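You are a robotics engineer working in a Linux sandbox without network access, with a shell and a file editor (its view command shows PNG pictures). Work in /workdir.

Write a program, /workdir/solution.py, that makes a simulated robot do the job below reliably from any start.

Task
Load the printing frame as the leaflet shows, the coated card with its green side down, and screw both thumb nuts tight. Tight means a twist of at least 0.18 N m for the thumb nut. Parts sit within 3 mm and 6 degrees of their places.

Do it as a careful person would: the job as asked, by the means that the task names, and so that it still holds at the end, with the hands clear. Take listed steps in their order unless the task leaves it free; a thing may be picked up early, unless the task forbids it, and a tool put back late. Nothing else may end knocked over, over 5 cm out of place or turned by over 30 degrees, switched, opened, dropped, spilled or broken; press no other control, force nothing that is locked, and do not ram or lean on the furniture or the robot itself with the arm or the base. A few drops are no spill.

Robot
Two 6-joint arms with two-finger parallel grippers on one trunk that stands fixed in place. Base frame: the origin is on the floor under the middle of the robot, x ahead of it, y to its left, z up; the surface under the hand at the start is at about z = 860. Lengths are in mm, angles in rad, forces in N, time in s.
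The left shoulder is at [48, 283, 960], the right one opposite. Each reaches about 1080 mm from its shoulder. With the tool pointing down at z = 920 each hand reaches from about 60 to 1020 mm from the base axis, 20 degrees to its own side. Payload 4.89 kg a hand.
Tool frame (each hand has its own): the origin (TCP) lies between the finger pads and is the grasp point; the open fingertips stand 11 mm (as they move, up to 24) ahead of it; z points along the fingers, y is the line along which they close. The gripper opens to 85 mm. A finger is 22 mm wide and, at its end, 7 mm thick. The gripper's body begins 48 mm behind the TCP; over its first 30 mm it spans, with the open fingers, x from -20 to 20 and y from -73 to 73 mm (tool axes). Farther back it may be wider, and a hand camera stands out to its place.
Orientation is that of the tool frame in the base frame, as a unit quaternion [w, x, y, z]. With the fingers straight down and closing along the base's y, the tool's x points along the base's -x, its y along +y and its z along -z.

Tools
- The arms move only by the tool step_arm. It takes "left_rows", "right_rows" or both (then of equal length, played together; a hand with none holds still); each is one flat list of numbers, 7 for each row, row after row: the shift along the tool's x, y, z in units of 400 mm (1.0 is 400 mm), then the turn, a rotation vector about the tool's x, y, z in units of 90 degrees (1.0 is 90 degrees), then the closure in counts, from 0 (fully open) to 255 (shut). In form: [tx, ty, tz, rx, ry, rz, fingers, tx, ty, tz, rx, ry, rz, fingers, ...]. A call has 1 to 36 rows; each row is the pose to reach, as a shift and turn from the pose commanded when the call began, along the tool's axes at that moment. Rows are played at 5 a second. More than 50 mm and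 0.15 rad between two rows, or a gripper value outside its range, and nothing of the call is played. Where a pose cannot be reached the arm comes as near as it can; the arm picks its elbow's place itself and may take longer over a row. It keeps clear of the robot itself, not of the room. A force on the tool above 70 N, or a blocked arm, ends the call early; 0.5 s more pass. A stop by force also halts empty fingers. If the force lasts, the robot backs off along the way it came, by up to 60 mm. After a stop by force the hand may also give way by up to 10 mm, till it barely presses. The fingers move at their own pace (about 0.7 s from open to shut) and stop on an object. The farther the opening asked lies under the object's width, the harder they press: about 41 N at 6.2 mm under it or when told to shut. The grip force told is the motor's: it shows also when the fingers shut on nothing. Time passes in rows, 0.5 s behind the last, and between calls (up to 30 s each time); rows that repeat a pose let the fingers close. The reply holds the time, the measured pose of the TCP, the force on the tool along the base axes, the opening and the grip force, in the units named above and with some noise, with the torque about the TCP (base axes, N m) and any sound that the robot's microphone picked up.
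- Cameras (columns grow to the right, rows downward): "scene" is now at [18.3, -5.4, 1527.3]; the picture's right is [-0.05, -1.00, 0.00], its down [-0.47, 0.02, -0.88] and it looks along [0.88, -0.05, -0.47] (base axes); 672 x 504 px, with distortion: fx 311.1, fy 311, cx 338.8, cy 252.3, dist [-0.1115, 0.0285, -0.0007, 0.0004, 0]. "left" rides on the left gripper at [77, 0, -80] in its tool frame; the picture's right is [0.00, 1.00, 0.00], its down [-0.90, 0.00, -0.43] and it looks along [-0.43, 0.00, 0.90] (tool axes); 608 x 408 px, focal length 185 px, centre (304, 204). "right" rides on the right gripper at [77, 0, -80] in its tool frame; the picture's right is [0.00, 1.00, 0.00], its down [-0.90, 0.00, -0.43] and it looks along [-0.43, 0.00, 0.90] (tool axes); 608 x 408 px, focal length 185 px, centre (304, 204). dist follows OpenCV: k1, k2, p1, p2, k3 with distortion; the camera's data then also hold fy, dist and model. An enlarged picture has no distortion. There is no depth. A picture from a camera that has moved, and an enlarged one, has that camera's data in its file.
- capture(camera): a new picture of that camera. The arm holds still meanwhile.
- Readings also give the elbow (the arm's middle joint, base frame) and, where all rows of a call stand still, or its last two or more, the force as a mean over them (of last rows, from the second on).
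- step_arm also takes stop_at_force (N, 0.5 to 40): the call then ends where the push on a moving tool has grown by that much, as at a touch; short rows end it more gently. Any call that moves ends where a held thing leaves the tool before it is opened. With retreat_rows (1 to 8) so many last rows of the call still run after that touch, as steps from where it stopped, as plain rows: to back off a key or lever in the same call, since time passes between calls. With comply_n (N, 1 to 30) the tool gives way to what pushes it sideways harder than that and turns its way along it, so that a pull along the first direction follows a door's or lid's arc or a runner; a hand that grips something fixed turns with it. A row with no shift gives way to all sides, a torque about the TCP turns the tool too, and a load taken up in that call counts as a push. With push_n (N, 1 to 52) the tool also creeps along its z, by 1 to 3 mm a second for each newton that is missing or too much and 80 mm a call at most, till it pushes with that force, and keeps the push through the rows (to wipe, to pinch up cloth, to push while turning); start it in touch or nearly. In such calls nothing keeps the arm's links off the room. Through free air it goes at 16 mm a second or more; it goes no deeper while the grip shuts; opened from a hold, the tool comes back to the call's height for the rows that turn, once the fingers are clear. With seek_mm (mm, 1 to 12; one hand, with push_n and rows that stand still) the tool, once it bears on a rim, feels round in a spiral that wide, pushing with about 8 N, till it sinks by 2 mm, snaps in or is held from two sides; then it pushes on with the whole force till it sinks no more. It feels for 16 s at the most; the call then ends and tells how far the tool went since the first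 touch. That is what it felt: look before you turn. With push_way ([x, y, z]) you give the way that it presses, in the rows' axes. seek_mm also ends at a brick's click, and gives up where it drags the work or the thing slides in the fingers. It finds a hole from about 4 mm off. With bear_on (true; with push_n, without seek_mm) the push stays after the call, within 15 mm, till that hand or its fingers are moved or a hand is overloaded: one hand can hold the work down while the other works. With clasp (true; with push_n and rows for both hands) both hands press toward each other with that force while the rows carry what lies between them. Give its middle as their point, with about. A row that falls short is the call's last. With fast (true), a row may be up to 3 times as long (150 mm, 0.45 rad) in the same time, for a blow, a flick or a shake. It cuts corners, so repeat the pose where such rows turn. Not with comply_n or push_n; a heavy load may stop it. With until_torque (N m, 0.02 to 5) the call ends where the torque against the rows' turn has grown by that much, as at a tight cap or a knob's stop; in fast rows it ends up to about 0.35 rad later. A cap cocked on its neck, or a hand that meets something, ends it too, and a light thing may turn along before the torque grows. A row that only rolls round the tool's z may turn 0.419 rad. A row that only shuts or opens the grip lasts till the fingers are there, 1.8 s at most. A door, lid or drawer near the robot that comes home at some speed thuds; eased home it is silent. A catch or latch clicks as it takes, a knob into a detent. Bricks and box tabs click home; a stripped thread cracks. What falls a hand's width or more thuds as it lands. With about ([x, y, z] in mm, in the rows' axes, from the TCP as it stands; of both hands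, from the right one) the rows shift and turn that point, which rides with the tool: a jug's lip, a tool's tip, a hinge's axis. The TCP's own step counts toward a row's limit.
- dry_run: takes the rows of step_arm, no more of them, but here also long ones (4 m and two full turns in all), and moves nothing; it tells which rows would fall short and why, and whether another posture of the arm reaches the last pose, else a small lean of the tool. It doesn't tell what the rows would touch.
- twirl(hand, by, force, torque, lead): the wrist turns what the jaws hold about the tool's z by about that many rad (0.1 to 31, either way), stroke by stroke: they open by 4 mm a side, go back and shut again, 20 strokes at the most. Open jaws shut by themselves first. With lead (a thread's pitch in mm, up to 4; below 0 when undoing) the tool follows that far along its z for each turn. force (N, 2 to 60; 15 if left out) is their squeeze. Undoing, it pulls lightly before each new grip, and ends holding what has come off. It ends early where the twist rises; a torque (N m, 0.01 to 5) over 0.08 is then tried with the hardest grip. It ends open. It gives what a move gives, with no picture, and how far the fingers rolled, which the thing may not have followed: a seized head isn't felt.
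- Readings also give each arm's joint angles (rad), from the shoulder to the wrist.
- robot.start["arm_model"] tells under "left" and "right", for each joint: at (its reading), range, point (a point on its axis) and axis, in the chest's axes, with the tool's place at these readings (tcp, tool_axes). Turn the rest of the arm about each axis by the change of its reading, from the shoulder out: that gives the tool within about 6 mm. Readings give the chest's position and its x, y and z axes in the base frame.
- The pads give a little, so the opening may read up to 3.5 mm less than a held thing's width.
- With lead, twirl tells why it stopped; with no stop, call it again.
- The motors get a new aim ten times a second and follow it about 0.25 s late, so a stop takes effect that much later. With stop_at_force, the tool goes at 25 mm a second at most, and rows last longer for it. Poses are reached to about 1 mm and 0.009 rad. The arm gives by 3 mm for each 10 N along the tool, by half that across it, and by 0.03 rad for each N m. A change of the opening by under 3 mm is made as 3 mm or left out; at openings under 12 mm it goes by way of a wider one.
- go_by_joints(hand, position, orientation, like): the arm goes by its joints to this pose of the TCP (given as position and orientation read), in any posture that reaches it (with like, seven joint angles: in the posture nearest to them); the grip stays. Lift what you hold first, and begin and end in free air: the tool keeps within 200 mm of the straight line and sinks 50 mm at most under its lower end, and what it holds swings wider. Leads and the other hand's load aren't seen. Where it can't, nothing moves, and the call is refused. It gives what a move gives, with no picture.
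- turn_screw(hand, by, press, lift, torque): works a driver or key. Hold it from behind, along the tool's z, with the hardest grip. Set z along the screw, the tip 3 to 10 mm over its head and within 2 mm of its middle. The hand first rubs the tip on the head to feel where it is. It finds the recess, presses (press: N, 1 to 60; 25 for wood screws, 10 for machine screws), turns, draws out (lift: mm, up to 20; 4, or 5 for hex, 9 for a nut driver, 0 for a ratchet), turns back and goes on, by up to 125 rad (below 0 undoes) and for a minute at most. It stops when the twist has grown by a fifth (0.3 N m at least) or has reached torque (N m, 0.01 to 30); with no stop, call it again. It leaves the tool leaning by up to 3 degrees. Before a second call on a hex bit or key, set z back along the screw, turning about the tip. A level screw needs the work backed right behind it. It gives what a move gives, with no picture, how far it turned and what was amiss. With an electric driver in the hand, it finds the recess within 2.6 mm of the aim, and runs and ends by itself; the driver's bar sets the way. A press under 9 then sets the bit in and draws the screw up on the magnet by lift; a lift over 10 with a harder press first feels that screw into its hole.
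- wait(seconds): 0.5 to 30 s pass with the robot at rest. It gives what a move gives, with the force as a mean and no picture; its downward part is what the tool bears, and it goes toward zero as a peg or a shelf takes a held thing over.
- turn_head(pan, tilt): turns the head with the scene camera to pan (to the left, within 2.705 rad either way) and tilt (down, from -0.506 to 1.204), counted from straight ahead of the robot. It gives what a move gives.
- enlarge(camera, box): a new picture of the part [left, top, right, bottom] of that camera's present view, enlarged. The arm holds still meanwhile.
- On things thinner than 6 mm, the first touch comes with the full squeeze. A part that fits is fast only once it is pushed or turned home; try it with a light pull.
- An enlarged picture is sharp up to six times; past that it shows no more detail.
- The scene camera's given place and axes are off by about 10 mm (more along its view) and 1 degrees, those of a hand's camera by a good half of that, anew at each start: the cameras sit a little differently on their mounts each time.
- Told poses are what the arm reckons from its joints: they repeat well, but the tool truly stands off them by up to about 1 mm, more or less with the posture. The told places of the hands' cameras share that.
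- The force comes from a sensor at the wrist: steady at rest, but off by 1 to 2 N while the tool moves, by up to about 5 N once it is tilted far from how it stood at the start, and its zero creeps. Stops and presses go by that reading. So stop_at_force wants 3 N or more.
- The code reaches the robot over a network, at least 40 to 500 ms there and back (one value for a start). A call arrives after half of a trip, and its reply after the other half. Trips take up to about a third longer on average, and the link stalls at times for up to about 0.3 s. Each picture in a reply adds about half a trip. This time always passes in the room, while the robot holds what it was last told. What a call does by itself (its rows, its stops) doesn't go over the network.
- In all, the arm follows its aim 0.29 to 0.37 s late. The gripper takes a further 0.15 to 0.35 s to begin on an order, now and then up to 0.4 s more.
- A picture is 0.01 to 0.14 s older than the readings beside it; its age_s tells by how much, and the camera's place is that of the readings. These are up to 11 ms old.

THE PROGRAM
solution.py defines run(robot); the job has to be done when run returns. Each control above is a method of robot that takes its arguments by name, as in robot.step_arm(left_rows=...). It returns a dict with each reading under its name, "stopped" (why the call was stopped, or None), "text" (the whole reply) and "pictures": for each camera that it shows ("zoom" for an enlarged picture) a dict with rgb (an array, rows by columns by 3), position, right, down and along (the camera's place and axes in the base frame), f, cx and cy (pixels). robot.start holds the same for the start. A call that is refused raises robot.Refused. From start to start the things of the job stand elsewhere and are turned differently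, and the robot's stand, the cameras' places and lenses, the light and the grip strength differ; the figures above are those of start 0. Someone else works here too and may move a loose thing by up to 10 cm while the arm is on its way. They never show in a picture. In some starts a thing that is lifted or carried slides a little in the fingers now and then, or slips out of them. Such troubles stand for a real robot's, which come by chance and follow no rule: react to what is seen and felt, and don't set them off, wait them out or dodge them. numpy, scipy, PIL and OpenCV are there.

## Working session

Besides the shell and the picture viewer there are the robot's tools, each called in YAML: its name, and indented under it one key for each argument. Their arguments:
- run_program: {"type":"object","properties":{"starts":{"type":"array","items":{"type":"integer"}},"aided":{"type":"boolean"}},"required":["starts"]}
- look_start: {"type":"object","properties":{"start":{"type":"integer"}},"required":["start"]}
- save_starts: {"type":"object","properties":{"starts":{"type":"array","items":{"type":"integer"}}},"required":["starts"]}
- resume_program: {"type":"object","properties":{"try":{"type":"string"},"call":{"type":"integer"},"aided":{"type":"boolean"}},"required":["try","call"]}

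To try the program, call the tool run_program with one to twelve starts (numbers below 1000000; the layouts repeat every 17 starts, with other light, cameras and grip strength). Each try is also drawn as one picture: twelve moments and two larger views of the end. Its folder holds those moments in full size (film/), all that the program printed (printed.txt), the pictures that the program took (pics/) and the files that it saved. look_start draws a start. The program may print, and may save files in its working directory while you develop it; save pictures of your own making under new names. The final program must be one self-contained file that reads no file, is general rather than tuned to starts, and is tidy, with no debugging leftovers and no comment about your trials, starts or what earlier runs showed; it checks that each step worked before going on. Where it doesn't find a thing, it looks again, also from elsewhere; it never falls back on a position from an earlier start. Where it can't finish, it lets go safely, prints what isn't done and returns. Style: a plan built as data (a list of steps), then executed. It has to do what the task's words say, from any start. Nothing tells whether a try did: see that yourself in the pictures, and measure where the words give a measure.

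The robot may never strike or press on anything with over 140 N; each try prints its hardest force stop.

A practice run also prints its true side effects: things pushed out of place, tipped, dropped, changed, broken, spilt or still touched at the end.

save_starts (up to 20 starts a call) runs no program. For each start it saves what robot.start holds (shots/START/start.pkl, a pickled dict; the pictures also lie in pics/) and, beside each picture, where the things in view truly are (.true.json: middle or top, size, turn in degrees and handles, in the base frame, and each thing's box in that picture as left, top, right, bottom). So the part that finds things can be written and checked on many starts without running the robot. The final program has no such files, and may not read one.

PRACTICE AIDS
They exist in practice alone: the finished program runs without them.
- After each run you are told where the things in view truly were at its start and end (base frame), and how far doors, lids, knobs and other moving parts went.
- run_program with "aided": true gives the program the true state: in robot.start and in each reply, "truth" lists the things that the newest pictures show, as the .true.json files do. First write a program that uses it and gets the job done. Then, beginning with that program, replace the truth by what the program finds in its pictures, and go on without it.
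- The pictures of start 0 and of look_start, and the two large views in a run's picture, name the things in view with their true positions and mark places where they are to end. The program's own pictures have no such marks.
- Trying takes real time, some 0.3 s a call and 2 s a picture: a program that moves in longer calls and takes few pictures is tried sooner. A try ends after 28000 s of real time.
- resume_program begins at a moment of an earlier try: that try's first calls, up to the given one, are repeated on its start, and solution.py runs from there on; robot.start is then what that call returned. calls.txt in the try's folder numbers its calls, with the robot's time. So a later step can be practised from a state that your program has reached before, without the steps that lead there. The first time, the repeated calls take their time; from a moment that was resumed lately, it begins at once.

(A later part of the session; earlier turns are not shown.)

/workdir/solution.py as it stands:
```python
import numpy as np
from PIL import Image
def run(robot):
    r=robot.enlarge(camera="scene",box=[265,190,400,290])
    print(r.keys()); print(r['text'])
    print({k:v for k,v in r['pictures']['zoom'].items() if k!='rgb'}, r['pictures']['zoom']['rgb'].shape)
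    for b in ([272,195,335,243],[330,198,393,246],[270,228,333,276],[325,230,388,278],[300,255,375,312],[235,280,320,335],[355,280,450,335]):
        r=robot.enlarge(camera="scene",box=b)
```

View /workdir/pics/sc0.png

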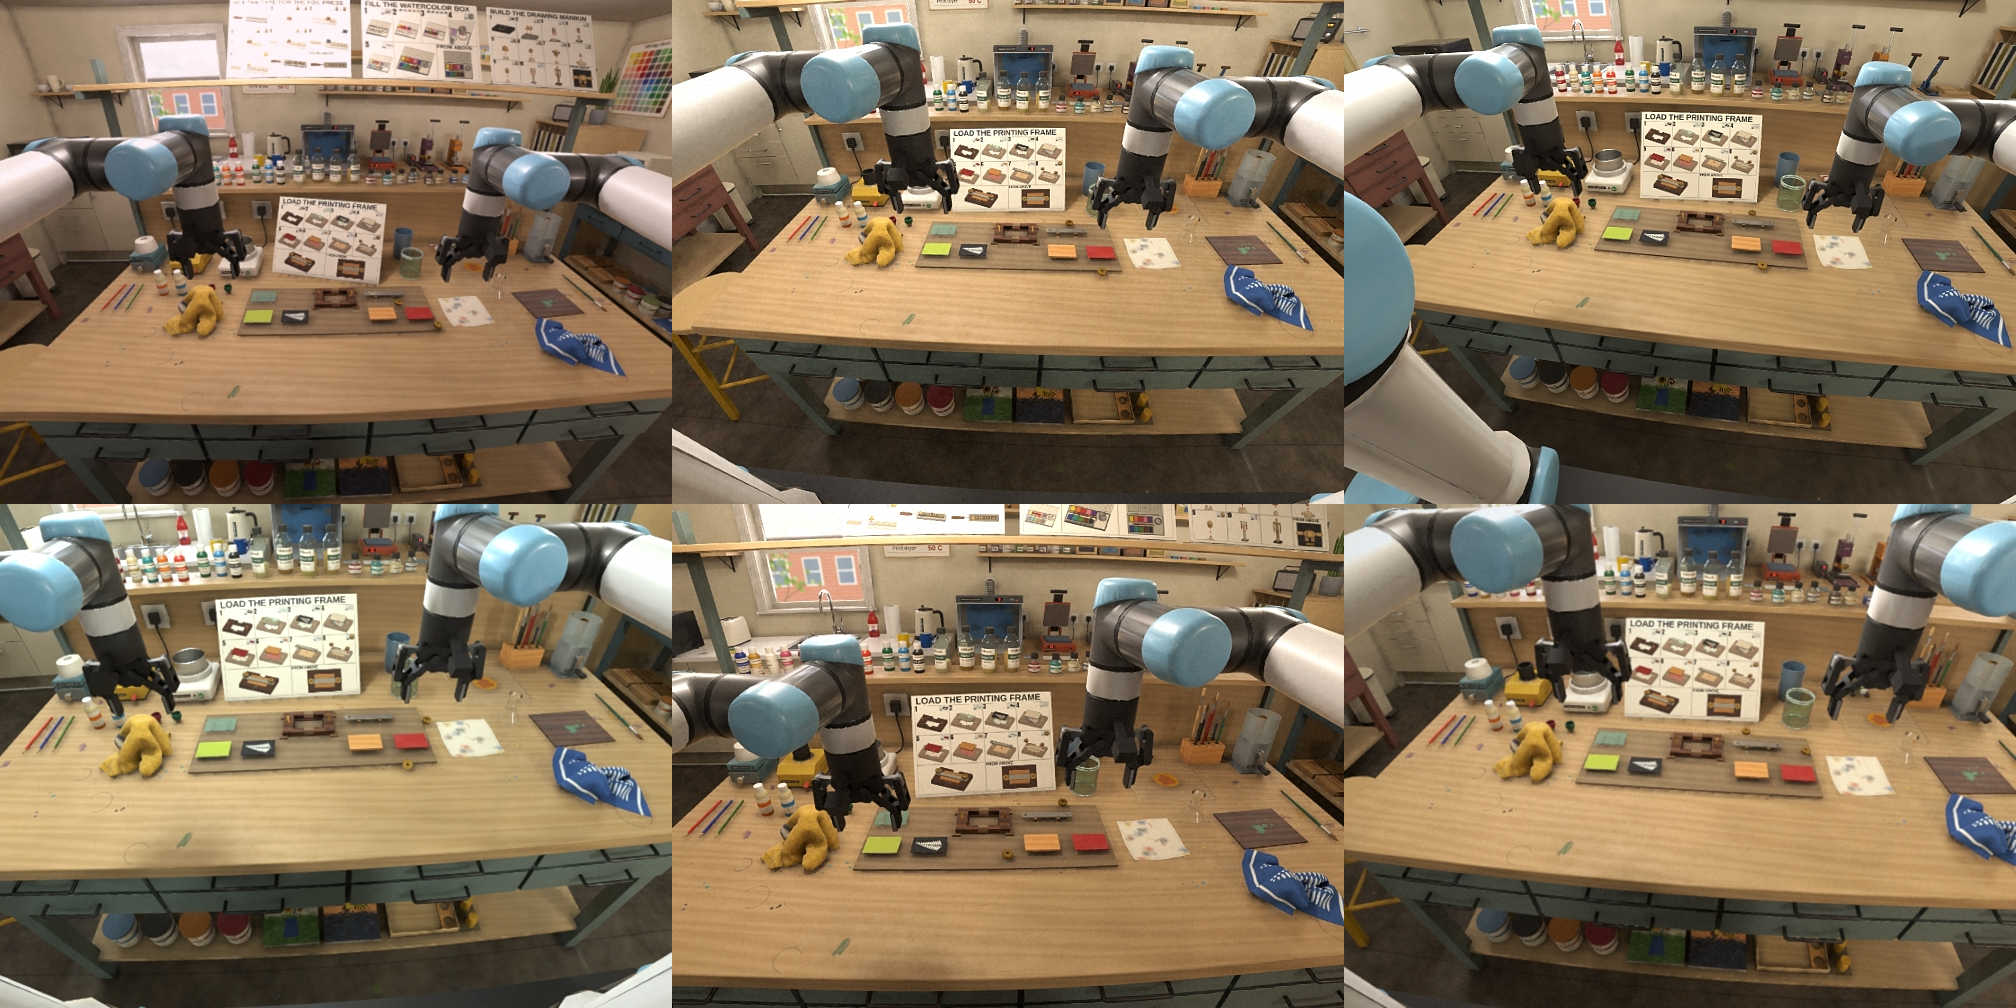

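View /workdir/pics/sc1.png

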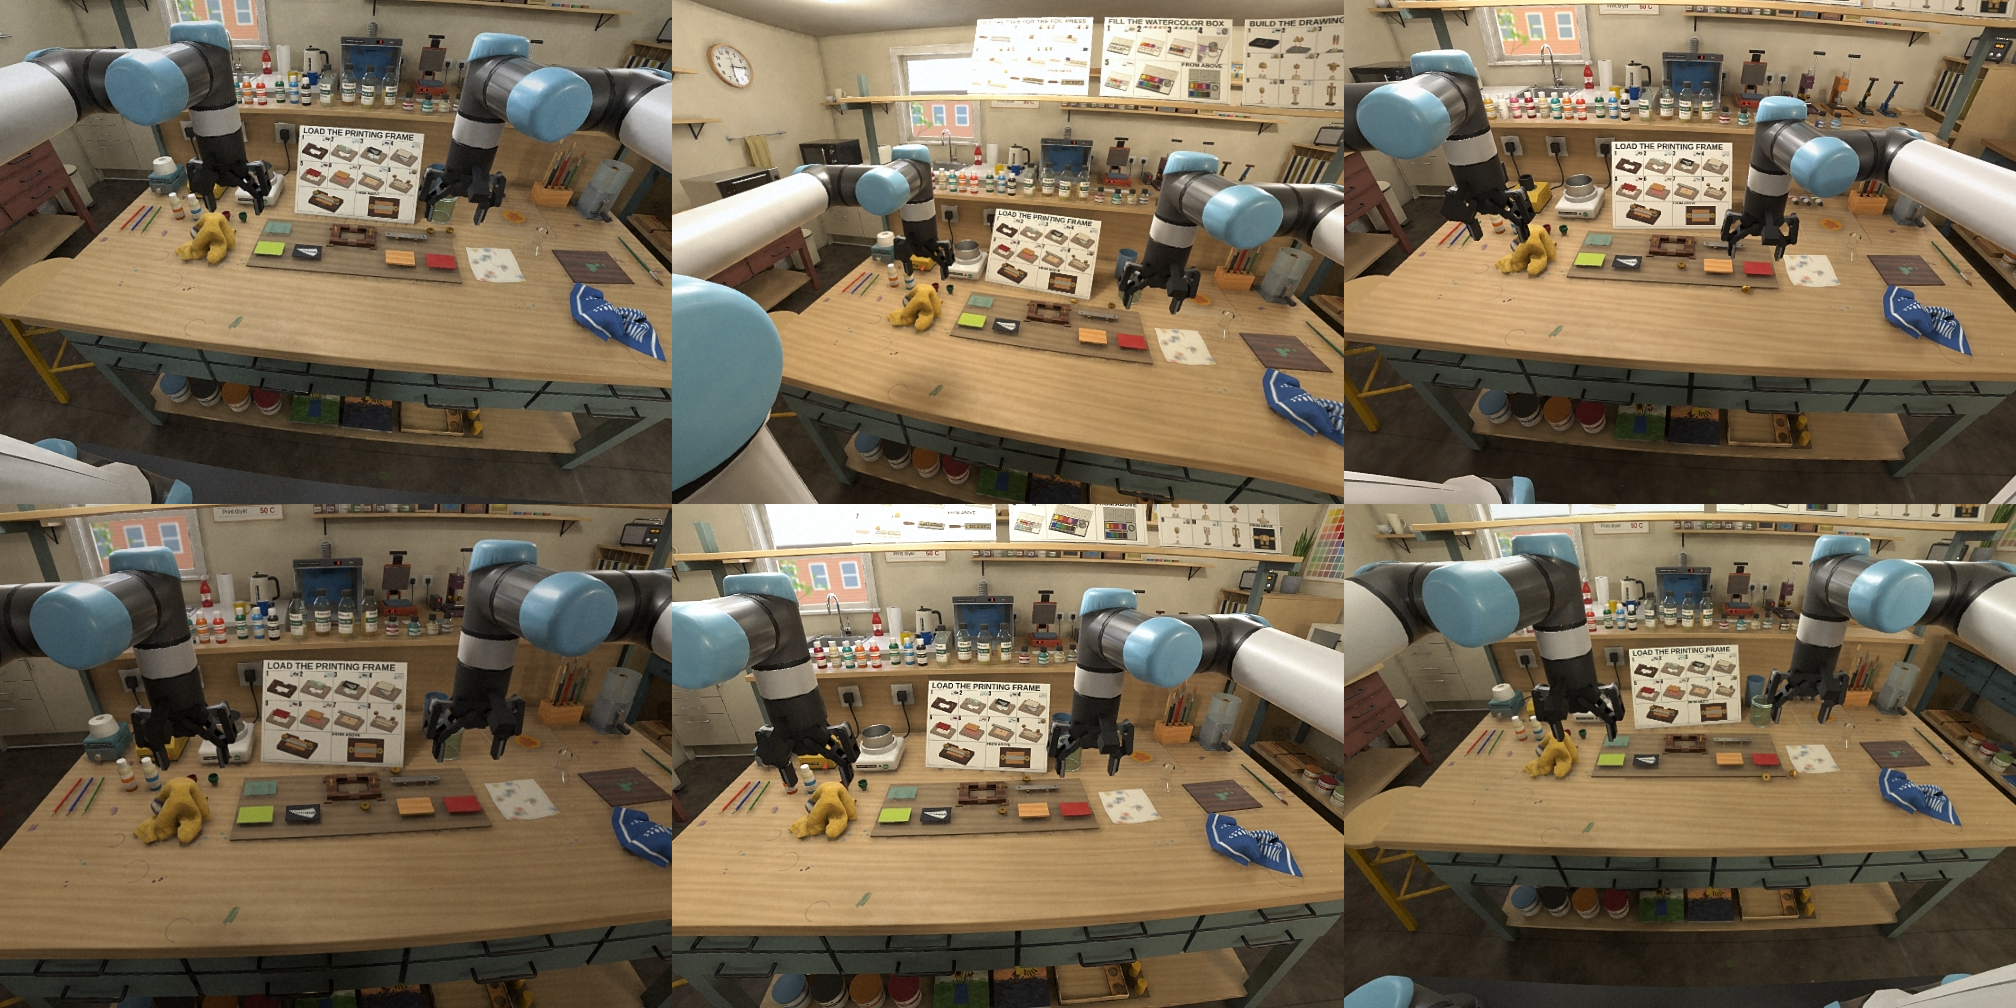

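View /workdir/pics/sc2.png

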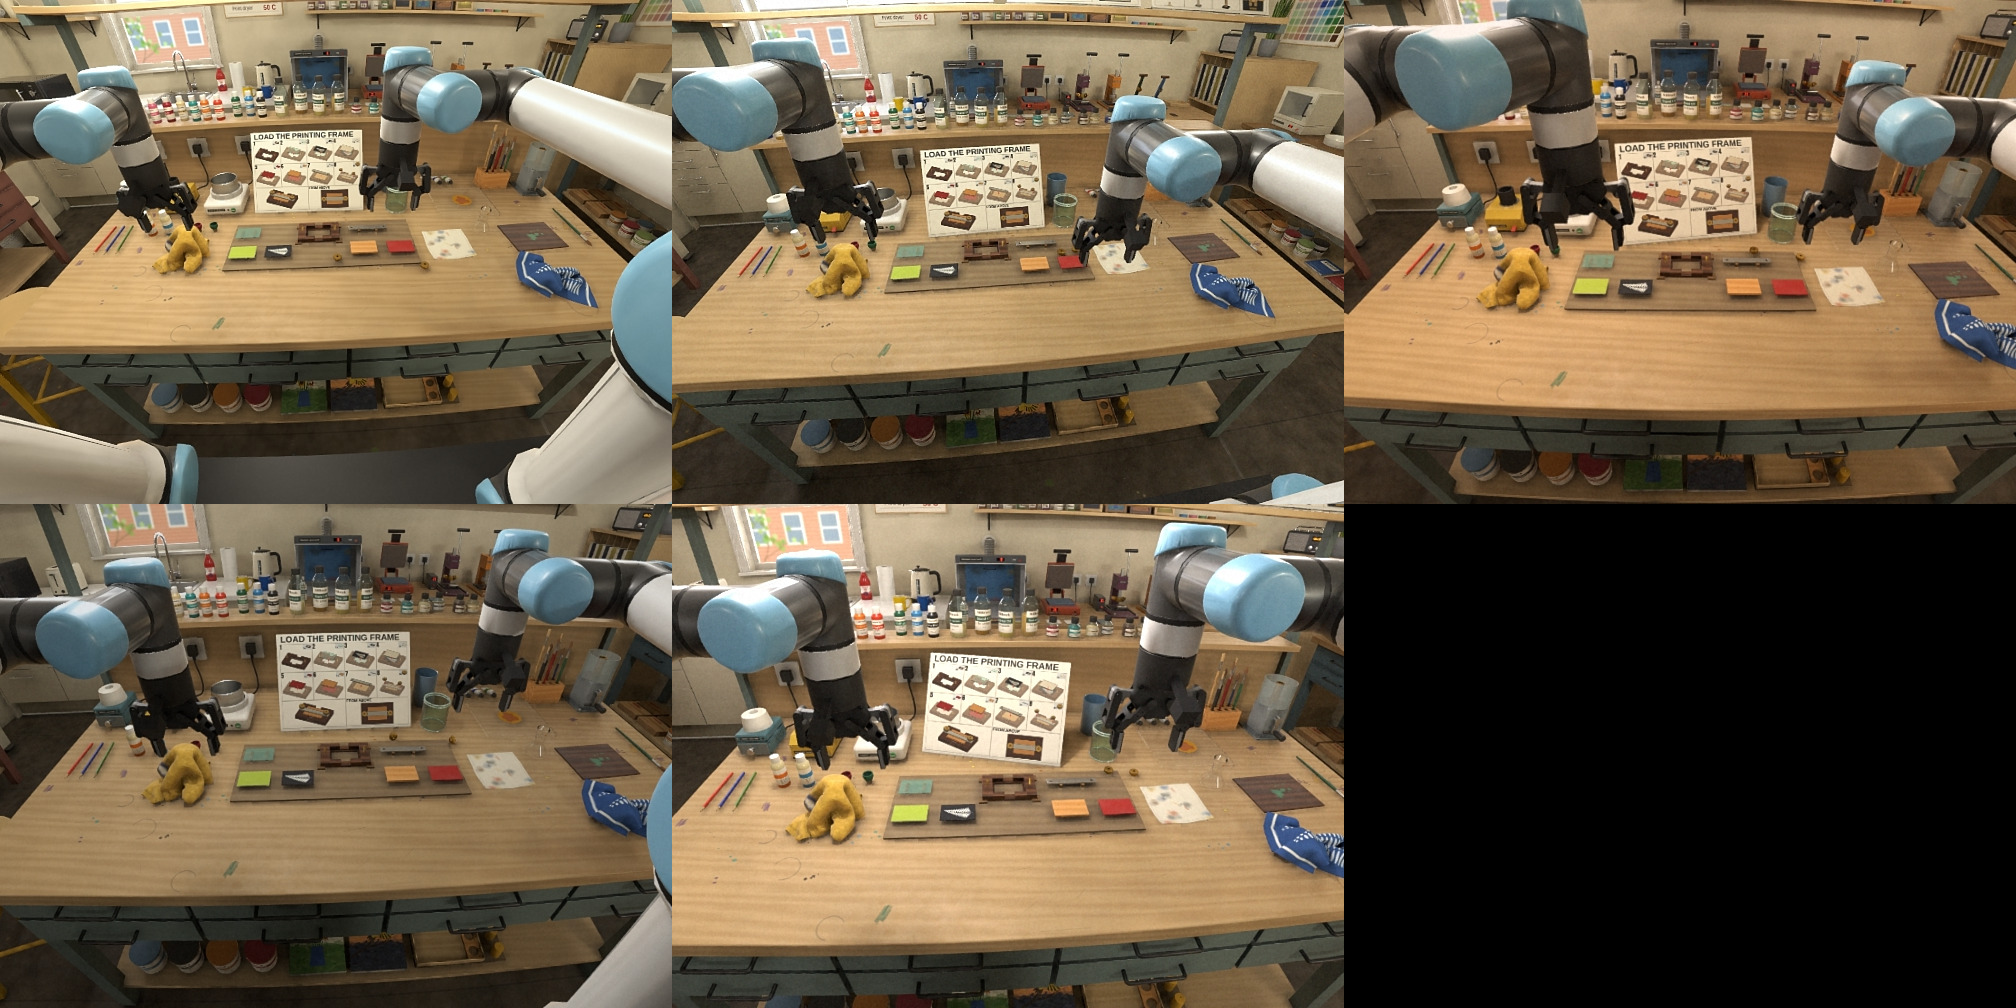

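```bash
mkdir -p /workdir/dev; cd /workdir; cat > dev/lib0.py <<'E'
import numpy as np, pickle, time
from scipy.spatial.transform import Rotation as Rot
def rot(v): return Rot.from_rotvec(np.asarray(v,float)).as_matrix()
DOWN=np.array([[-1.,0,0],[0,1,0],[0,0,-1]])
def down(yaw=0,lean=0):
    return rot([0,0,np.radians(yaw)])@DOWN@rot([0,np.radians(lean),0])
class Bot:
    def __init__(s,robot):
        s.r=robot; s.last=robot.start; s.grip={'left':0,'right':0}; s.log=[]
        for h in s.grip:
            if s.last[h+'_width']<84: s.grip[h]=int(round((85.3-s.last[h+'_width'])/85.3*255))
            if s.last[h+'_grasp_force']>3: s.grip[h]=min(255,s.grip[h]+12)
    def call(s,name,**k):
        r=getattr(s.r,name)(**k)
        if 'left_position' in r: s.last=r
        return r
    def pose(s,h):
        q=s.last[h+'_orientation']
        return np.array(s.last[h+'_position'],float),Rot.from_quat([q[1],q[2],q[3],q[0]]).as_matrix()
    def rows(s,h,p,R,grip=None,step=45,turn=0.14,hold=0):
        p0,R0=s.pose(h)
        if R is None: R=R0
        if p is None: p=p0
        if grip is not None: s.grip[h]=grip
        d=R0.T@(np.asarray(p,float)-p0); w=Rot.from_matrix(R0.T@R).as_rotvec()
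        n=max(1,int(np.ceil(max(np.linalg.norm(d)/step,np.linalg.norm(w)/turn))))
        out=[]
        for i in list(range(1,n+1))+[n]*hold:
            out+=list(d*i/n/400)+list(w*i/n/(np.pi/2))+[s.grip[h]]
        return [float(x) for x in out]
    def move(s,h,p=None,R=None,grip=None,step=45,turn=0.14,hold=0,**k):
        return s.call('step_arm',**{h+'_rows':s.rows(h,p,R,grip,step,turn,hold)},**k)
    def dry(s,h,p,R):
        return s.r.dry_run(**{h+'_rows':s.rows(h,p,R)})['text']
    def show(s,h,tag=''):
        l=s.last
        print(tag,'t',l['time'],l[h+'_position'],l[h+'_orientation'],'F',l[h+'_wrist_force'],'M',l[h+'_moment'],'w',l[h+'_width'],'g',l[h+'_grasp_force'],'q',l[h+'_joint angles'],l['stopped'])
    def zoom(s,cam,pt,half,pic=None):
        pic=pic or s.r.capture(camera=cam)['pictures'][cam]
        d=np.asarray(pt,float)-pic['position']; z=d@pic['along']
        u=pic['cx']+pic['f']*(d@pic['right'])/z; v=pic['cy']+pic['f']*(d@pic['down'])/z
        hw=max(half*pic['f']/z,10); H,W=pic['rgb'].shape[:2]; hh=hw*H/W
        box=[max(0,u-hw),max(0,v-hh),min(W,u+hw),min(H,v+hh)]
        return s.r.enlarge(camera=cam,box=[int(round(b)) for b in box])
def truth(r,name):
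    return [t for t in r['truth'] if t['name']==name]
E
cat > dev/t1.py <<'E'
def run(robot):
    b=Bot(robot)
    print(type(robot.start['truth']))
    F=np.array([825,30,888.])
    r=b.move('left',[800,30,1000],down(0)); print(r['text']); print(list(r.keys()),list(r['pictures']))
    print(r.get('truth'))
    b.zoom('left',F,90)
    r=b.move('left',[870,30,960],down(0,-25)); b.show('left')
    b.zoom('left',F,90)
    r=b.move('left',[825,30,950],down(0)); b.show('left')
    b.zoom('left',F,90)
    r=b.move('left',[780,30,950],down(0,20)); b.show('left')
    b.zoom('left',F,90)
    r=b.move('left',[825,30,960],down(-90)); b.show('left')
    b.zoom('left',F,90)
    r=b.move('left',[730,275,960],down(-90)); b.show('left')
    b.zoom('left',[730,275,880],70)
    r=b.move('left',[835,275,960],down(-90)); b.show('left')
    b.zoom('left',[835,275,880],70)
    r=b.move('left',[600,300,1100],down(0)); b.show('left')
    r=b.move('right',[680,-30,930],down(0,20)); b.show('right')
    b.zoom('right',[695,-30,875],30)
    r=b.move('right',[840,-140,950],down(0)); b.show('right')
    b.zoom('right',[840,-140,880],80)
    for z in (900,930,960):
      for x in (860,870,880,890):
        print(x,z,b.dry('right',[x,-27,z],down(0)))
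E
cat dev/lib0.py dev/t1.py > solution.py
```

```text
(no output)
```

run_program:
  starts: [4]
  aided: true

```text
start 4: the program ran to its end; ended at 27 s after 40 calls; force stops 0; side effects: none; picture: runs/003_start4/film.png
truly, at the start (base frame, mm): glass pane middle [835.0, 275.0, 879.0], turned -90.0 degrees; fern negative middle [730.0, 160.0, 879.0], turned -90.0 degrees; coated card middle [730.0, 275.0, 879.0], turned -90.0 degrees; felt pad middle [730.0, -235.0, 879.0], turned -90.0 degrees; pressure back middle [730.0, -115.0, 881.0], turned -90.0 degrees; pressure bar middle [840.0, -140.0, 880.0], turned -90.0 degrees; thumb nut middle [898.0, -193.0, 875.0], turned 3.0 degrees; thumb nut middle [695.0, -30.0, 875.0], turned 2.0 degrees; printing frame parts board middle [780.0, 20.0, 869.0], turned -90.0 degrees; yellow t-shirt middle [742.0, 470.0, 892.0], its own corners (two of the hem, then the upper outer ends) [[686.0, 432.0, 861.0], [726.0, 453.0, 861.0], [822.0, 422.0, 865.0], [703.0, 561.0, 861.0]], the middle of its top edge [818.0, 517.0, 869.0], 23% lying open; printing frame middle [825.0, 30.0, 887.0], turned -90.0 degrees
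truly, at the end (base frame, mm): glass pane middle [835.0, 275.0, 879.0], turned -90.0 degrees; fern negative middle [730.0, 160.0, 879.0], turned -90.0 degrees; coated card middle [730.0, 275.0, 879.0], turned -90.0 degrees; felt pad middle [730.0, -235.0, 879.0], turned -90.0 degrees; pressure back middle [730.0, -115.0, 881.0], turned -90.0 degrees; pressure bar middle [840.0, -140.0, 880.0], turned -90.0 degrees; thumb nut middle [898.0, -193.0, 875.0], turned 3.0 degrees; thumb nut middle [695.0, -30.0, 875.0], turned 2.0 degrees; printing frame middle [825.0, 30.0, 887.0], turned -90.0 degrees; printing frame parts board middle [780.0, 20.0, 869.0], turned -90.0 degrees; rinsing jar middle [990.0, -270.0, 910.0], turned 90.0 degrees; painting bench top right drawer middle [777.0, -280.0, 730.0], slid to 0.0 (shut 0.0, open 601.0); printing frame leaflet middle [1061.0, 31.0, 993.0], turned -85.0 degrees; paint rag middle [756.0, -408.0, 861.0], its own corners [[836.0, -480.0, 861.0], [828.0, -332.0, 863.0], [681.0, -338.0, 863.0], [689.0, -485.0, 862.0]], 100% lying open; yellow t-shirt middle [742.0, 470.0, 892.0], its own corners (two of the hem, then the upper outer ends) [[686.0, 432.0, 861.0], [726.0, 453.0, 861.0], [822.0, 422.0, 865.0], [703.0, 561.0, 861.0]], the middle of its top edge [818.0, 517.0, 869.0], 23% lying open; brush pot middle [1140.0, -270.0, 920.0], turned 90.0 degrees
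truly, parts that move: painting bench top left drawer slides from 0 (shut) to 601 (open) mm: 0 at the start, 0 to 0 on the way, 0 at the end; ultrasonic run key slides from 0 (shut) to 4 (open) mm: -0 at the start, -0 to -0 on the way, -0 at the end; painting bench top right drawer slides from 0 (shut) to 601 (open) mm: 0 at the start, 0 to 0 on the way, 0 at the end; painting bench bottom left drawer slides from 0 (shut) to 601 (open) mm: 0 at the start, 0 to 0 on the way, 0 at the end
.003, 0.707, 0.708, -0.002] F [0.5, 0.7, -0.3] M [-0.09, 0.07, 0.0] w 85.3 g 0.1 q [0.016, 0.497, 0.0, 1.419, 1.918, 1.564, -1.553] None
 t 16.4 [835.2, 274.9, 959.1] [0.001, 0.706, 0.708, -0.002] F [-0.2, 0.3, -0.1] M [-0.06, -0.03, 0.01] w 85.3 g 0.0 q [0.012, 0.756, 0.0, 0.99, 1.742, 1.567, -1.557] None
 t 20.2 [600.3, 300.3, 1100.1] [0.001, 0.001, 1.0, 0.003] F [0.7, 1.2, -1.1] M [-0.18, 0.1, 0.0] w 85.3 g 0.0 q [-0.024, 0.11, 0.0, 1.564, 1.677, 1.578, -0.024] None
 t 22.9 [680.2, -30.0, 930.3] [-0.173, 0.0, 0.985, 0.002] F [-0.1, 0.0, 0.8] M [0.01, -0.04, 0.02] w 85.3 g 0.0 q [0.339, 0.819, 0.0, 0.908, 1.396, 1.454, 0.318] None
 t 25.2 [840.0, -140.4, 950.2] [-0.001, 0.0, 1.0, -0.004] F [0.1, 0.6, 0.0] M [-0.09, 0.03, -0.01] w 85.3 g 0.0 q [0.183, 0.883, 0.0, 0.782, 1.662, 1.578, 0.183] None
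860 900 every row is in reach
870 900 every row is in reach
880 900 every row is in reach
890 900 right hand would fall short: row 3 (row 3: joint 3 at its end (1 is at the shoulder); short by 16.0 mm and 0.0 rad; no clear posture reaches the last pose from here; it does with the tool turned by [0.367, -0.367, 0.0] rad about the base axes)
860 930 every row is in reach
870 930 every row is in reach
880 930 right hand would fall short: row 3 (row 3: joint 3 at its end (1 is at the shoulder); short by 11.0 mm and 0.0 rad; no clear posture reaches the last pose from here; it does with the tool turned by [0.367, -0.367, 0.0] rad about the base axes)
890 930 right hand would fall short: row 3 (row 3: joint 3 at its end (1 is at the shoulder); short by 26.0 mm and 0.0 rad; no clear posture reaches the last pose from here; it does with the tool turned by [0.367, -0.367, 0.0] rad about the base axes)
860 960 every row is in reach
870 960 right hand would fall short: row 3 (row 3: joint 3 at its end (1 is at the shoulder); short by 11.0 mm and 0.0 rad; no clear posture reaches the last pose from here; it does with the tool turned by [0.367, -0.367, 0.0] rad about the base axes)
880 960 right hand would fall short: row 3 (row 3: joint 3 at its end (1 is at the shoulder); short by 22.0 mm and 0.0 rad; no clear posture reaches the last pose from here; it does with the tool turned by [0.367, -0.367, 0.0] rad about the base axes)
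890 960 right hand would fall short: row 3 (row 3: joint 3 at its end (1 is at the shoulder); short by 33.0 mm and 0.0 rad; no clear posture reaches the last pose from here; it does with the tool turned by [0.367, -0.367, 0.0] rad about the base axes)
```

```bash
cd /workdir; head -c 3500 runs/003_start4/printed.txt; ls runs/003_start4/pics | grep png; cat > dev/mont.py <<'E'
import sys
from PIL import Image, ImageDraw
out=sys.argv[1]; cols=int(sys.argv[2]); fs=sys.argv[3:]
ims=[Image.open(f).convert('RGB') for f in fs]
w=max(i.width for i in ims); h=max(i.height for i in ims)
rows=(len(ims)+cols-1)//cols
M=Image.new('RGB',(w*cols,h*rows))
for k,(i,f) in enumerate(zip(ims,fs)):
    ImageDraw.Draw(i).text((3,3),f[-28:],fill=(255,255,0))
    M.paste(i,((k%cols)*w,(k//cols)*h))
if M.width>1900: M=M.resize((1900,int(M.height*1900/M.width)),Image.LANCZOS)
M.save(out)
E
python3 dev/mont.py pics/m.png 3 runs/003_start4/pics/*zoom.png
```

```text
<class 'list'>
time: 2.4
left_position: [799.5, 29.9, 999.7]
left_orientation: [-0.001, 0.0, 1.0, 0.001]
left_wrist_force: [0.0, 0.4, -0.6]
left_moment: [-0.07, -0.01, 0.0]
left_width: 85.3
left_grasp_force: 0.1
left_joint angles: [0.325, 0.906, 0.0, 0.614, 1.518, 1.573, 0.325]
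left_elbow: [374.9, 307.1, 1221.9]
right_position: [534.4, -170.7, 1187.7]
right_orientation: [0.001, 0.001, 1.0, 0.0]
right_wrist_force: [0.3, 0.4, 0.2]
right_moment: [-0.05, 0.05, -0.01]
right_width: 85.3
right_grasp_force: 0.0
right_joint angles: [0.232, 0.07, 0.0, 1.384, 1.454, 1.571, 0.234]
right_elbow: [87.0, -406.0, 1384.1]
left joints allow a turn about the tool's z of: [3.316, -2.618]
chest position: [0.2, -0.0, 959.8]
chest axes: [[1.0, -0.0001, 0.0], [0.0001, 1.0, 0.0001], [0.0, -0.0001, 1.0]]
head pan, tilt: [-0.033, 0.522]
['stopped', 'text', 'time', 'left_position', 'left_orientation', 'left_wrist_force', 'left_moment', 'left_width', 'left_grasp_force', 'left_joint angles', 'left_elbow', 'right_position', 'right_orientation', 'right_wrist_force', 'right_moment', 'right_width', 'right_grasp_force', 'right_joint angles', 'right_elbow', "left joints allow a turn about the tool's z of", 'chest position', 'chest axes', 'head pan, tilt', 'truth', 'pictures'] []
[{'name': 'glass pane', 'centre': [835.0, 275.0, 879.0], 'size': [84.0, 56.0, 3.0], 'yaw': -90.0, 'tilt': 0, 'foot_top_z': [878.0, 881.0]}, {'name': 'fern negative', 'centre': [730.0, 160.0, 879.0], 'size': [84.0, 56.0, 2.0], 'yaw': -90.0, 'tilt': 0, 'foot_top_z': [878.0, 880.0]}, {'name': 'coated card', 'centre': [730.0, 275.0, 879.0], 'size': [84.0, 56.0, 3.0], 'yaw': -90.0, 'tilt': 0, 'foot_top_z': [878.0, 881.0]}, {'name': 'felt pad', 'centre': [730.0, -235.0, 879.0], 'size': [84.0, 56.0, 3.0], 'yaw': -90.0, 'tilt': 0, 'foot_top_z': [878.0, 881.0]}, {'name': 'pressure back', 'centre': [730.0, -115.0, 881.0], 'size': [84.0, 56.0, 6.0], 'yaw': -90.0, 'tilt': 0, 'foot_top_z': [878.0, 884.0]}, {'name': 'pressure bar', 'centre': [840.0, -140.0, 880.0], 'size': [134.0, 20.0, 4.0], 'yaw': -90.0, 'tilt': 0, 'foot_top_z':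 [878.0, 882.0]}, {'name': 'thumb nut', 'centre': [898.0, -193.0, 875.0], 'size': [26.0, 26.0, 15.0], 'yaw': 3.0, 'tilt': 0, 'foot_top_z': [868.0, 883.0]}, {'name': 'thumb nut', 'centre': [695.0, -30.0, 875.0], 'size': [26.0, 26.0, 15.0], 'yaw': 2.0, 'tilt': 0, 'foot_top_z': [868.0, 883.0]}, {'name': 'printing frame', 'centre': [825.0, 30.0, 887.0], 'size': [140.0, 92.0, 39.0], 'yaw': -90.0, 'tilt': 0, 'foot_top_z': [868.0, 907.0]}, {'name': 'printing frame parts board', 'centre': [780.0, 20.0, 869.0], 'size': [620.0, 240.0, 18.0], 'yaw': -90.0, 'tilt': 0, 'foot_top_z': [860.0, 878.0]}, {'name': 'printing frame leaflet', 'centre': [1061.0, 31.0, 993.0], 'size': [420.0, 193.0, 265.0], 'yaw': -85.0, 'tilt': 0, 'foot_top_z': [860.0, 1125.0]}, {'name': 'painting bench top left drawer', 'centre': [777.0, 180.0, 730.0], 'handles': [[404.0, 180.0, 757.0]], 'moves': 'slides', 'axis': [-1.0, 0.0, 0.0], 'now': 0.0, 'shut_open': [0.0, 601.0]}, {'name': 'rinsing jar', 'centre': [990.0, -270.0, 910.0], 'size': [84.0, 84.0, 100.0], 'yaw': 90.0, 'tilt': 0, 'foot_top_z': [860.0, 960.0]}, {'name': 'ultrasonic run key', 'centre': [971.0, 358.0, 890.0], 'handles': [[968.0, 358.0, 890.0]], 'moves': 'slides', 'axis': [1.0, 0.0, 0.0], 'now': -0.0, 'shut_open': [0.0, 4.0]}, {'name': 'airbrush colour cup', 'centre': [880.0, 410.0, 876.0], 'size': [28.0, 28.0, 32.0], 'yaw': 90.0, 'tilt': 0, 'foot_top_z': [860.0000_left.png
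000_right.png
000_scene.png
002_left.png
003_zoom.png
005_left.png
006_zoom.png
009_left.png
010_zoom.png
012_left.png
013_zoom.png
016_left.png
017_zoom.png
019_left.png
020_zoom.png
022_left.png
023_zoom.png
027_right.png
028_zoom.png
030_right.png
032_zoom.png
```

View /workdir/pics/m.png

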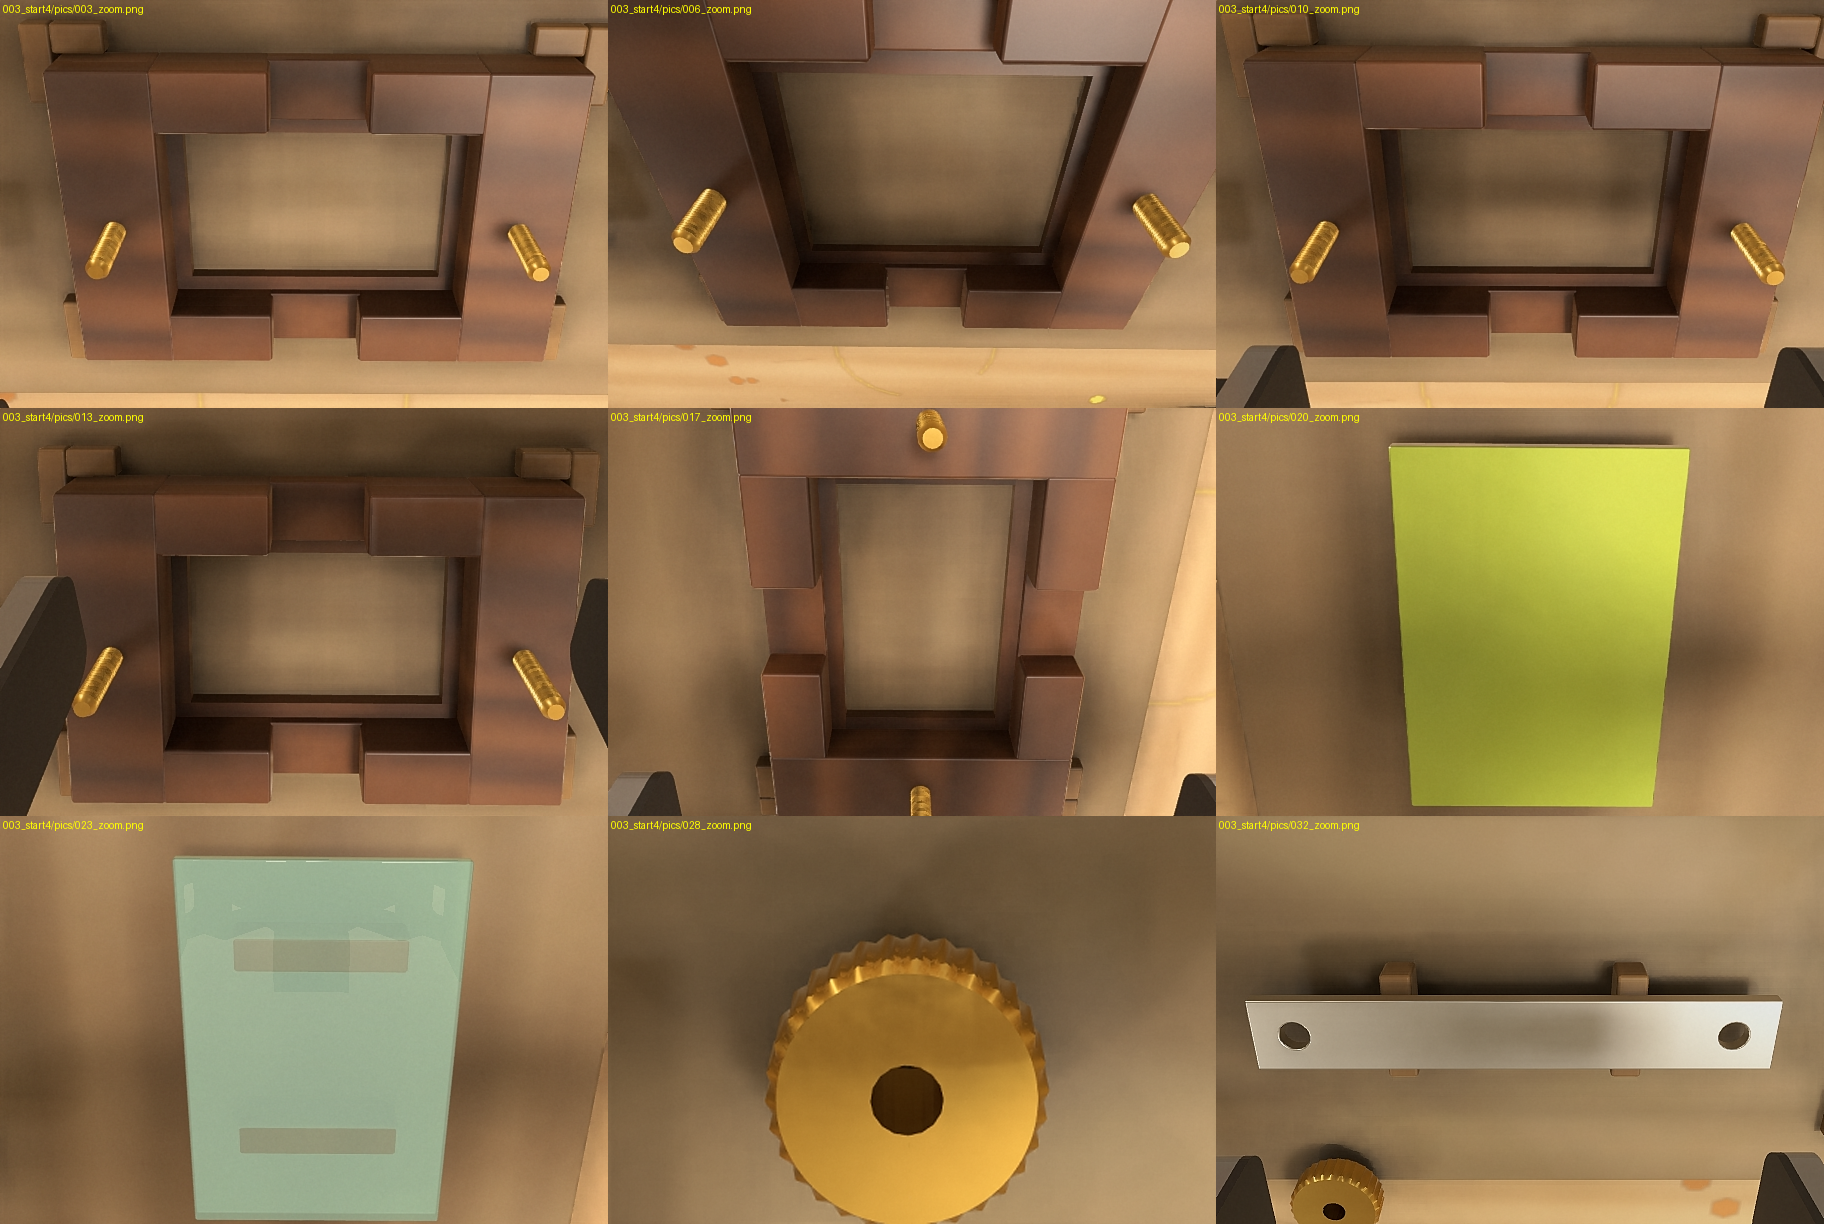

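```bash
cd /workdir; cat > dev/t2.py <<'E'
def run(robot):
    b=Bot(robot)
    for t in truth(robot.start,'thumb nut'):
        c=np.array(t['centre'])
        print(t)
        az=np.degrees(np.arctan2(c[1]+420,c[0]-60))
        b.move('right',c+[-30,0,100],down(0,-10))
        b.zoom('right',c,35)
        b.move('right',c+[-45,0,70],down(0,-40))
        b.zoom('right',c,35)
        b.move('right',c+[-20,0,90],down(90,0))
        b.zoom('right',c,35)
        b.move('right',c+[-60,0,150],down(0,0))
E
cat dev/lib0.py dev/t2.py > solution.py
python3 -c "
from PIL import Image
a=Image.open('runs/003_start4/pics/013_zoom.png').resize((1824,1224),Image.BICUBIC); a.save('pics/a.png')
"; cat runs/003_start4/pics/013_zoom.json
```

```text
{"position": [734.8, 32.1, 1048.0], "right": [-0.0006, 1.0, -0.0044], "down": [0.9879, 0.0013, 0.155], "along": [0.155, -0.0042, -0.9879], "f": 579.8, "cx": 308.7, "cy": -12.6, "age_s": 0.112}
```

run_program:
  starts: [3,11,15]
  aided: true

```text
start 3: the program ran to its end; ended at 26 s after 20 calls; force stops 0; side effects: none; picture: runs/004_start3/film.png
truly, at the start (base frame, mm): glass pane middle [835.0, 275.0, 879.0], turned -90.0 degrees; fern negative middle [730.0, 160.0, 879.0], turned -90.0 degrees; coated card middle [730.0, 275.0, 879.0], turned -90.0 degrees; felt pad middle [730.0, -235.0, 879.0], turned -90.0 degrees; pressure back middle [730.0, -115.0, 881.0], turned -90.0 degrees; pressure bar middle [840.0, -140.0, 880.0], turned -90.0 degrees; thumb nut middle [652.0, -211.0, 870.0], turned 117.0 degrees; thumb nut middle [829.0, -304.0, 867.0], turned 125.0 degrees; yellow t-shirt middle [742.0, 470.0, 892.0], its own corners (two of the hem, then the upper outer ends) [[686.0, 432.0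, 861.0], [726.0, 453.0, 861.0], [822.0, 422.0, 865.0], [703.0, 561.0, 861.0]], the middle of its top edge [818.0, 517.0, 869.0], 23% lying open; paint rag middle [756.0, -408.0, 861.0], its own corners [[836.0, -480.0, 861.0], [828.0, -332.0, 863.0], [681.0, -338.0, 863.0], [689.0, -485.0, 862.0]], 100% lying open; airbrush colour cup middle [880.0, 410.0, 876.0], turned 90.0 degrees; printing frame parts board middle [780.0, 20.0, 869.0], turned -90.0 degrees
truly, at the end (base frame, mm): glass pane middle [835.0, 275.0, 879.0], turned -90.0 degrees; fern negative middle [730.0, 160.0, 879.0], turned -90.0 degrees; coated card middle [730.0, 275.0, 879.0], turned -90.0 degrees; felt pad middle [730.0, -235.0, 879.0], turned -90.0 degrees; pressure back middle [730.0, -115.0, 881.0], turned -90.0 degrees; pressure bar middle [840.0, -140.0, 880.0], turned -90.0 degrees; thumb nut middle [652.0, -211.0, 870.0], turned 117.0 degrees; thumb nut middle [829.0, -304.0, 867.0], turned 125.0 degrees; paint rag middle [756.0, -408.0, 861.0], its own corners [[836.0, -480.0, 861.0], [828.0, -332.0, 863.0], [681.0, -338.0, 863.0], [689.0, -485.0, 862.0]], 100% lying open; rinsing jar middle [990.0, -270.0, 910.0], turned 90.0 degrees; glass muller middle [830.0, -550.0, 910.0], turned 90.0 degrees; painting bench top right drawer middle [777.0, -280.0, 730.0], slid to 0.0 (shut 0.0, open 601.0); yellow t-shirt middle [742.0, 470.0, 892.0], its own corners (two of the hem, then the upper outer ends) [[686.0, 432.0, 861.0], [726.0, 453.0, 861.0], [822.0, 422.0, 865.0], [703.0, 561.0, 861.0]], the middle of its top edge [818.0, 517.0, 869.0], 23% lying open; printing frame parts board middle [780.0, 20.0, 869.0], turned -90.0 degrees; printing frame middle [825.0, 30.0, 888.0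], turned -90.0 degrees; glass mulling slab middle [1020.0, -550.0, 865.0], turned -90.0 degrees
truly, parts that move: painting bench top right drawer slides from 0 (shut) to 601 (open) mm: 0 at the start, 0 to 0 on the way, 0 at the end; painting bench bottom right drawer slides from 0 (shut) to 601 (open) mm: 0 at the start, 0 to 0 on the way, 0 at the end
{'name': 'thumb nut', 'centre': [652.0, -211.0, 870.0], 'size': [26.0, 26.0, 15.0], 'yaw': 117.0, 'tilt': 49, 'foot_top_z': [852.0, 889.0]}
{'name': 'thumb nut', 'centre': [829.0, -304.0, 867.0], 'size': [26.0, 26.0, 15.0], 'yaw': 125.0, 'tilt': 0, 'foot_top_z': [860.0, 875.0]}

start 11: the program ran to its end; ended at 26 s after 20 calls; force stops 0; side effects: none; picture: runs/004_start11/film.png
truly, at the start (base frame, mm): glass pane middle [885.0, 225.0, 879.0], turned -90.0 degrees; fern negative middle [780.0, 110.0, 879.0], turned -90.0 degrees; coated card middle [780.0, 225.0, 879.0], turned -90.0 degrees; felt pad middle [780.0, -285.0, 879.0], turned -90.0 degrees; pressure back middle [780.0, -165.0, 881.0], turned -90.0 degrees; pressure bar middle [890.0, -190.0, 880.0], turned -90.0 degrees; thumb nut middle [703.0, -271.0, 871.0], turned 112.0 degrees; thumb nut middle [717.0, -360.0, 873.0], turned -1.0 degrees
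truly, at the end (base frame, mm): glass pane middle [885.0, 225.0, 879.0], turned -90.0 degrees; fern negative middle [780.0, 110.0, 879.0], turned -90.0 degrees; coated card middle [780.0, 225.0, 879.0], turned -90.0 degrees; felt pad middle [780.0, -285.0, 879.0], turned -90.0 degrees; pressure back middle [780.0, -165.0, 881.0], turned -90.0 degrees; pressure bar middle [890.0, -190.0, 880.0], turned -90.0 degrees; thumb nut middle [703.0, -271.0, 871.0], turned 112.0 degrees; thumb nut middle [717.0, -360.0, 873.0], turned -1.0 degrees; paint rag middle [806.0, -458.0, 861.0], its own corners [[886.0, -530.0, 861.0], [878.0, -382.0, 863.0], [731.0, -388.0, 863.0], [739.0, -535.0, 862.0]], 100% lying open; painting bench top right drawer middle [827.0, -330.0, 730.0], slid to 0.0 (shut 0.0, open 601.0); glass muller middle [880.0, -600.0, 910.0], turned 90.0 degrees; blue fern tea towel middle [611.0, -714.0, 880.0], its own corners [[495.0, -801.0, 863.0], [639.0, -759.0, 861.0], [740.0, -683.0, 874.0], [545.0, -680.0, 861.0]], 30% lying open; rinsing jar middle [1040.0, -320.0, 910.0], turned 90.0 degrees; printing frame parts board middle [830.0, -30.0, 869.0], turned -90.0 degrees; printing frame middle [875.0, -20.0, 888.0], turned -90.0 degrees; painting bench bottom right drawer middle [827.0, -330.0, 612.0], slid to 0.0 (shut 0.0, open 601.0)
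truly, parts that move: painting bench top right drawer slides from 0 (shut) to 601 (open) mm: 0 at the start, 0 to 0 on the way, 0 at the end; painting bench bottom right drawer slides from 0 (shut) to 601 (open) mm: 0 at the start, 0 to 0 on the way, 0 at the end
{'name': 'thumb nut', 'centre': [703.0, -271.0, 871.0], 'size': [26.0, 26.0, 15.0], 'yaw': 112.0, 'tilt': 56, 'foot_top_z': [852.0, 891.0]}
{'name': 'thumb nut', 'centre': [717.0, -360.0, 873.0], 'size': [26.0, 26.0, 15.0], 'yaw': -1.0, 'tilt': 90, 'foot_top_z': [857.0, 888.0]}

start 15: the program ran to its end; ended at 26 s after 20 calls; force stops 0; side effects: none; picture: runs/004_start15/film.png
truly, at the start (base frame, mm): glass pane middle [835.0, 175.0, 879.0], turned -90.0 degrees; fern negative middle [730.0, 60.0, 879.0], turned -90.0 degrees; coated card middle [730.0, 175.0, 879.0], turned -90.0 degrees; felt pad middle [730.0, -335.0, 879.0], turned -90.0 degrees; pressure back middle [730.0, -215.0, 881.0], turned -90.0 degrees; pressure bar middle [840.0, -240.0, 880.0], turned -90.0 degrees; thumb nut middle [913.0, -225.0, 873.0], turned -90.0 degrees; thumb nut middle [889.0, -403.0, 873.0], turned -179.0 degrees; yellow t-shirt middle [741.0, 370.0, 892.0], its own corners (two of the hem, then the upper outer ends) [[686.0, 332.0, 861.0], [725.0, 354.0, 861.0], [822.0, 322.0, 865.0], [703.0, 461.0, 861.0]], the middle of its top edge [818.0, 417.0, 869.0], 23% lying open; paint rag middle [757.0, -507.0, 861.0], its own corners [[837.0, -579.0, 861.0], [828.0, -432.0, 863.0], [681.0, -437.0, 863.0], [690.0, -585.0, 862.0]], 100% lying open; printing frame parts board middle [780.0, -80.0, 869.0], turned -90.0 degrees; printing frame middle [825.0, -70.0, 888.0], turned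 -90.0 degrees
truly, at the end (base frame, mm): glass pane middle [835.0, 175.0, 879.0], turned -90.0 degrees; fern negative middle [730.0, 60.0, 879.0], turned -90.0 degrees; coated card middle [730.0, 175.0, 879.0], turned -90.0 degrees; felt pad middle [730.0, -335.0, 879.0], turned -90.0 degrees; pressure back middle [730.0, -215.0, 881.0], turned -90.0 degrees; pressure bar middle [840.0, -240.0, 880.0], turned -90.0 degrees; thumb nut middle [913.0, -225.0, 873.0], turned -90.0 degrees; thumb nut middle [889.0, -403.0, 873.0], turned -179.0 degrees; paint rag middle [757.0, -507.0, 861.0], its own corners [[837.0, -579.0, 861.0], [828.0, -432.0, 863.0], [681.0, -437.0, 863.0], [690.0, -585.0, 862.0]], 100% lying open; rinsing jar middle [990.0, -370.0, 910.0], turned 90.0 degrees; glass muller middle [830.0, -650.0, 910.0], turned 90.0 degrees; painting bench top right drawer middle [777.0, -380.0, 730.0], slid to 0.0 (shut 0.0, open 601.0); brush pot middle [1140.0, -370.0, 920.0], turned 90.0 degrees; glass mulling slab middle [1020.0, -650.0, 865.0], turned -90.0 degrees; printing frame parts board middle [780.0, -80.0, 869.0], turned -90.0 degrees; printing frame middle [825.0, -70.0, 888.0], turned -90.0 degrees
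truly, parts that move: painting bench top right drawer slides from 0 (shut) to 601 (open) mm: 0 at the start, 0 to 0 on the way, 0 at the end; painting bench bottom right drawer slides from 0 (shut) to 601 (open) mm: 0 at the start, 0 to 0 on the way, 0 at the end
{'name': 'thumb nut', 'centre': [913.0, -225.0, 873.0], 'size': [26.0, 26.0, 15.0], 'yaw': -90.0, 'tilt': 90, 'foot_top_z': [854.0, 891.0]}
{'name': 'thumb nut', 'centre': [889.0, -403.0, 873.0], 'size': [26.0, 26.0, 15.0], 'yaw': -179.0, 'tilt': 90, 'foot_top_z': [857.0, 888.0]}
```

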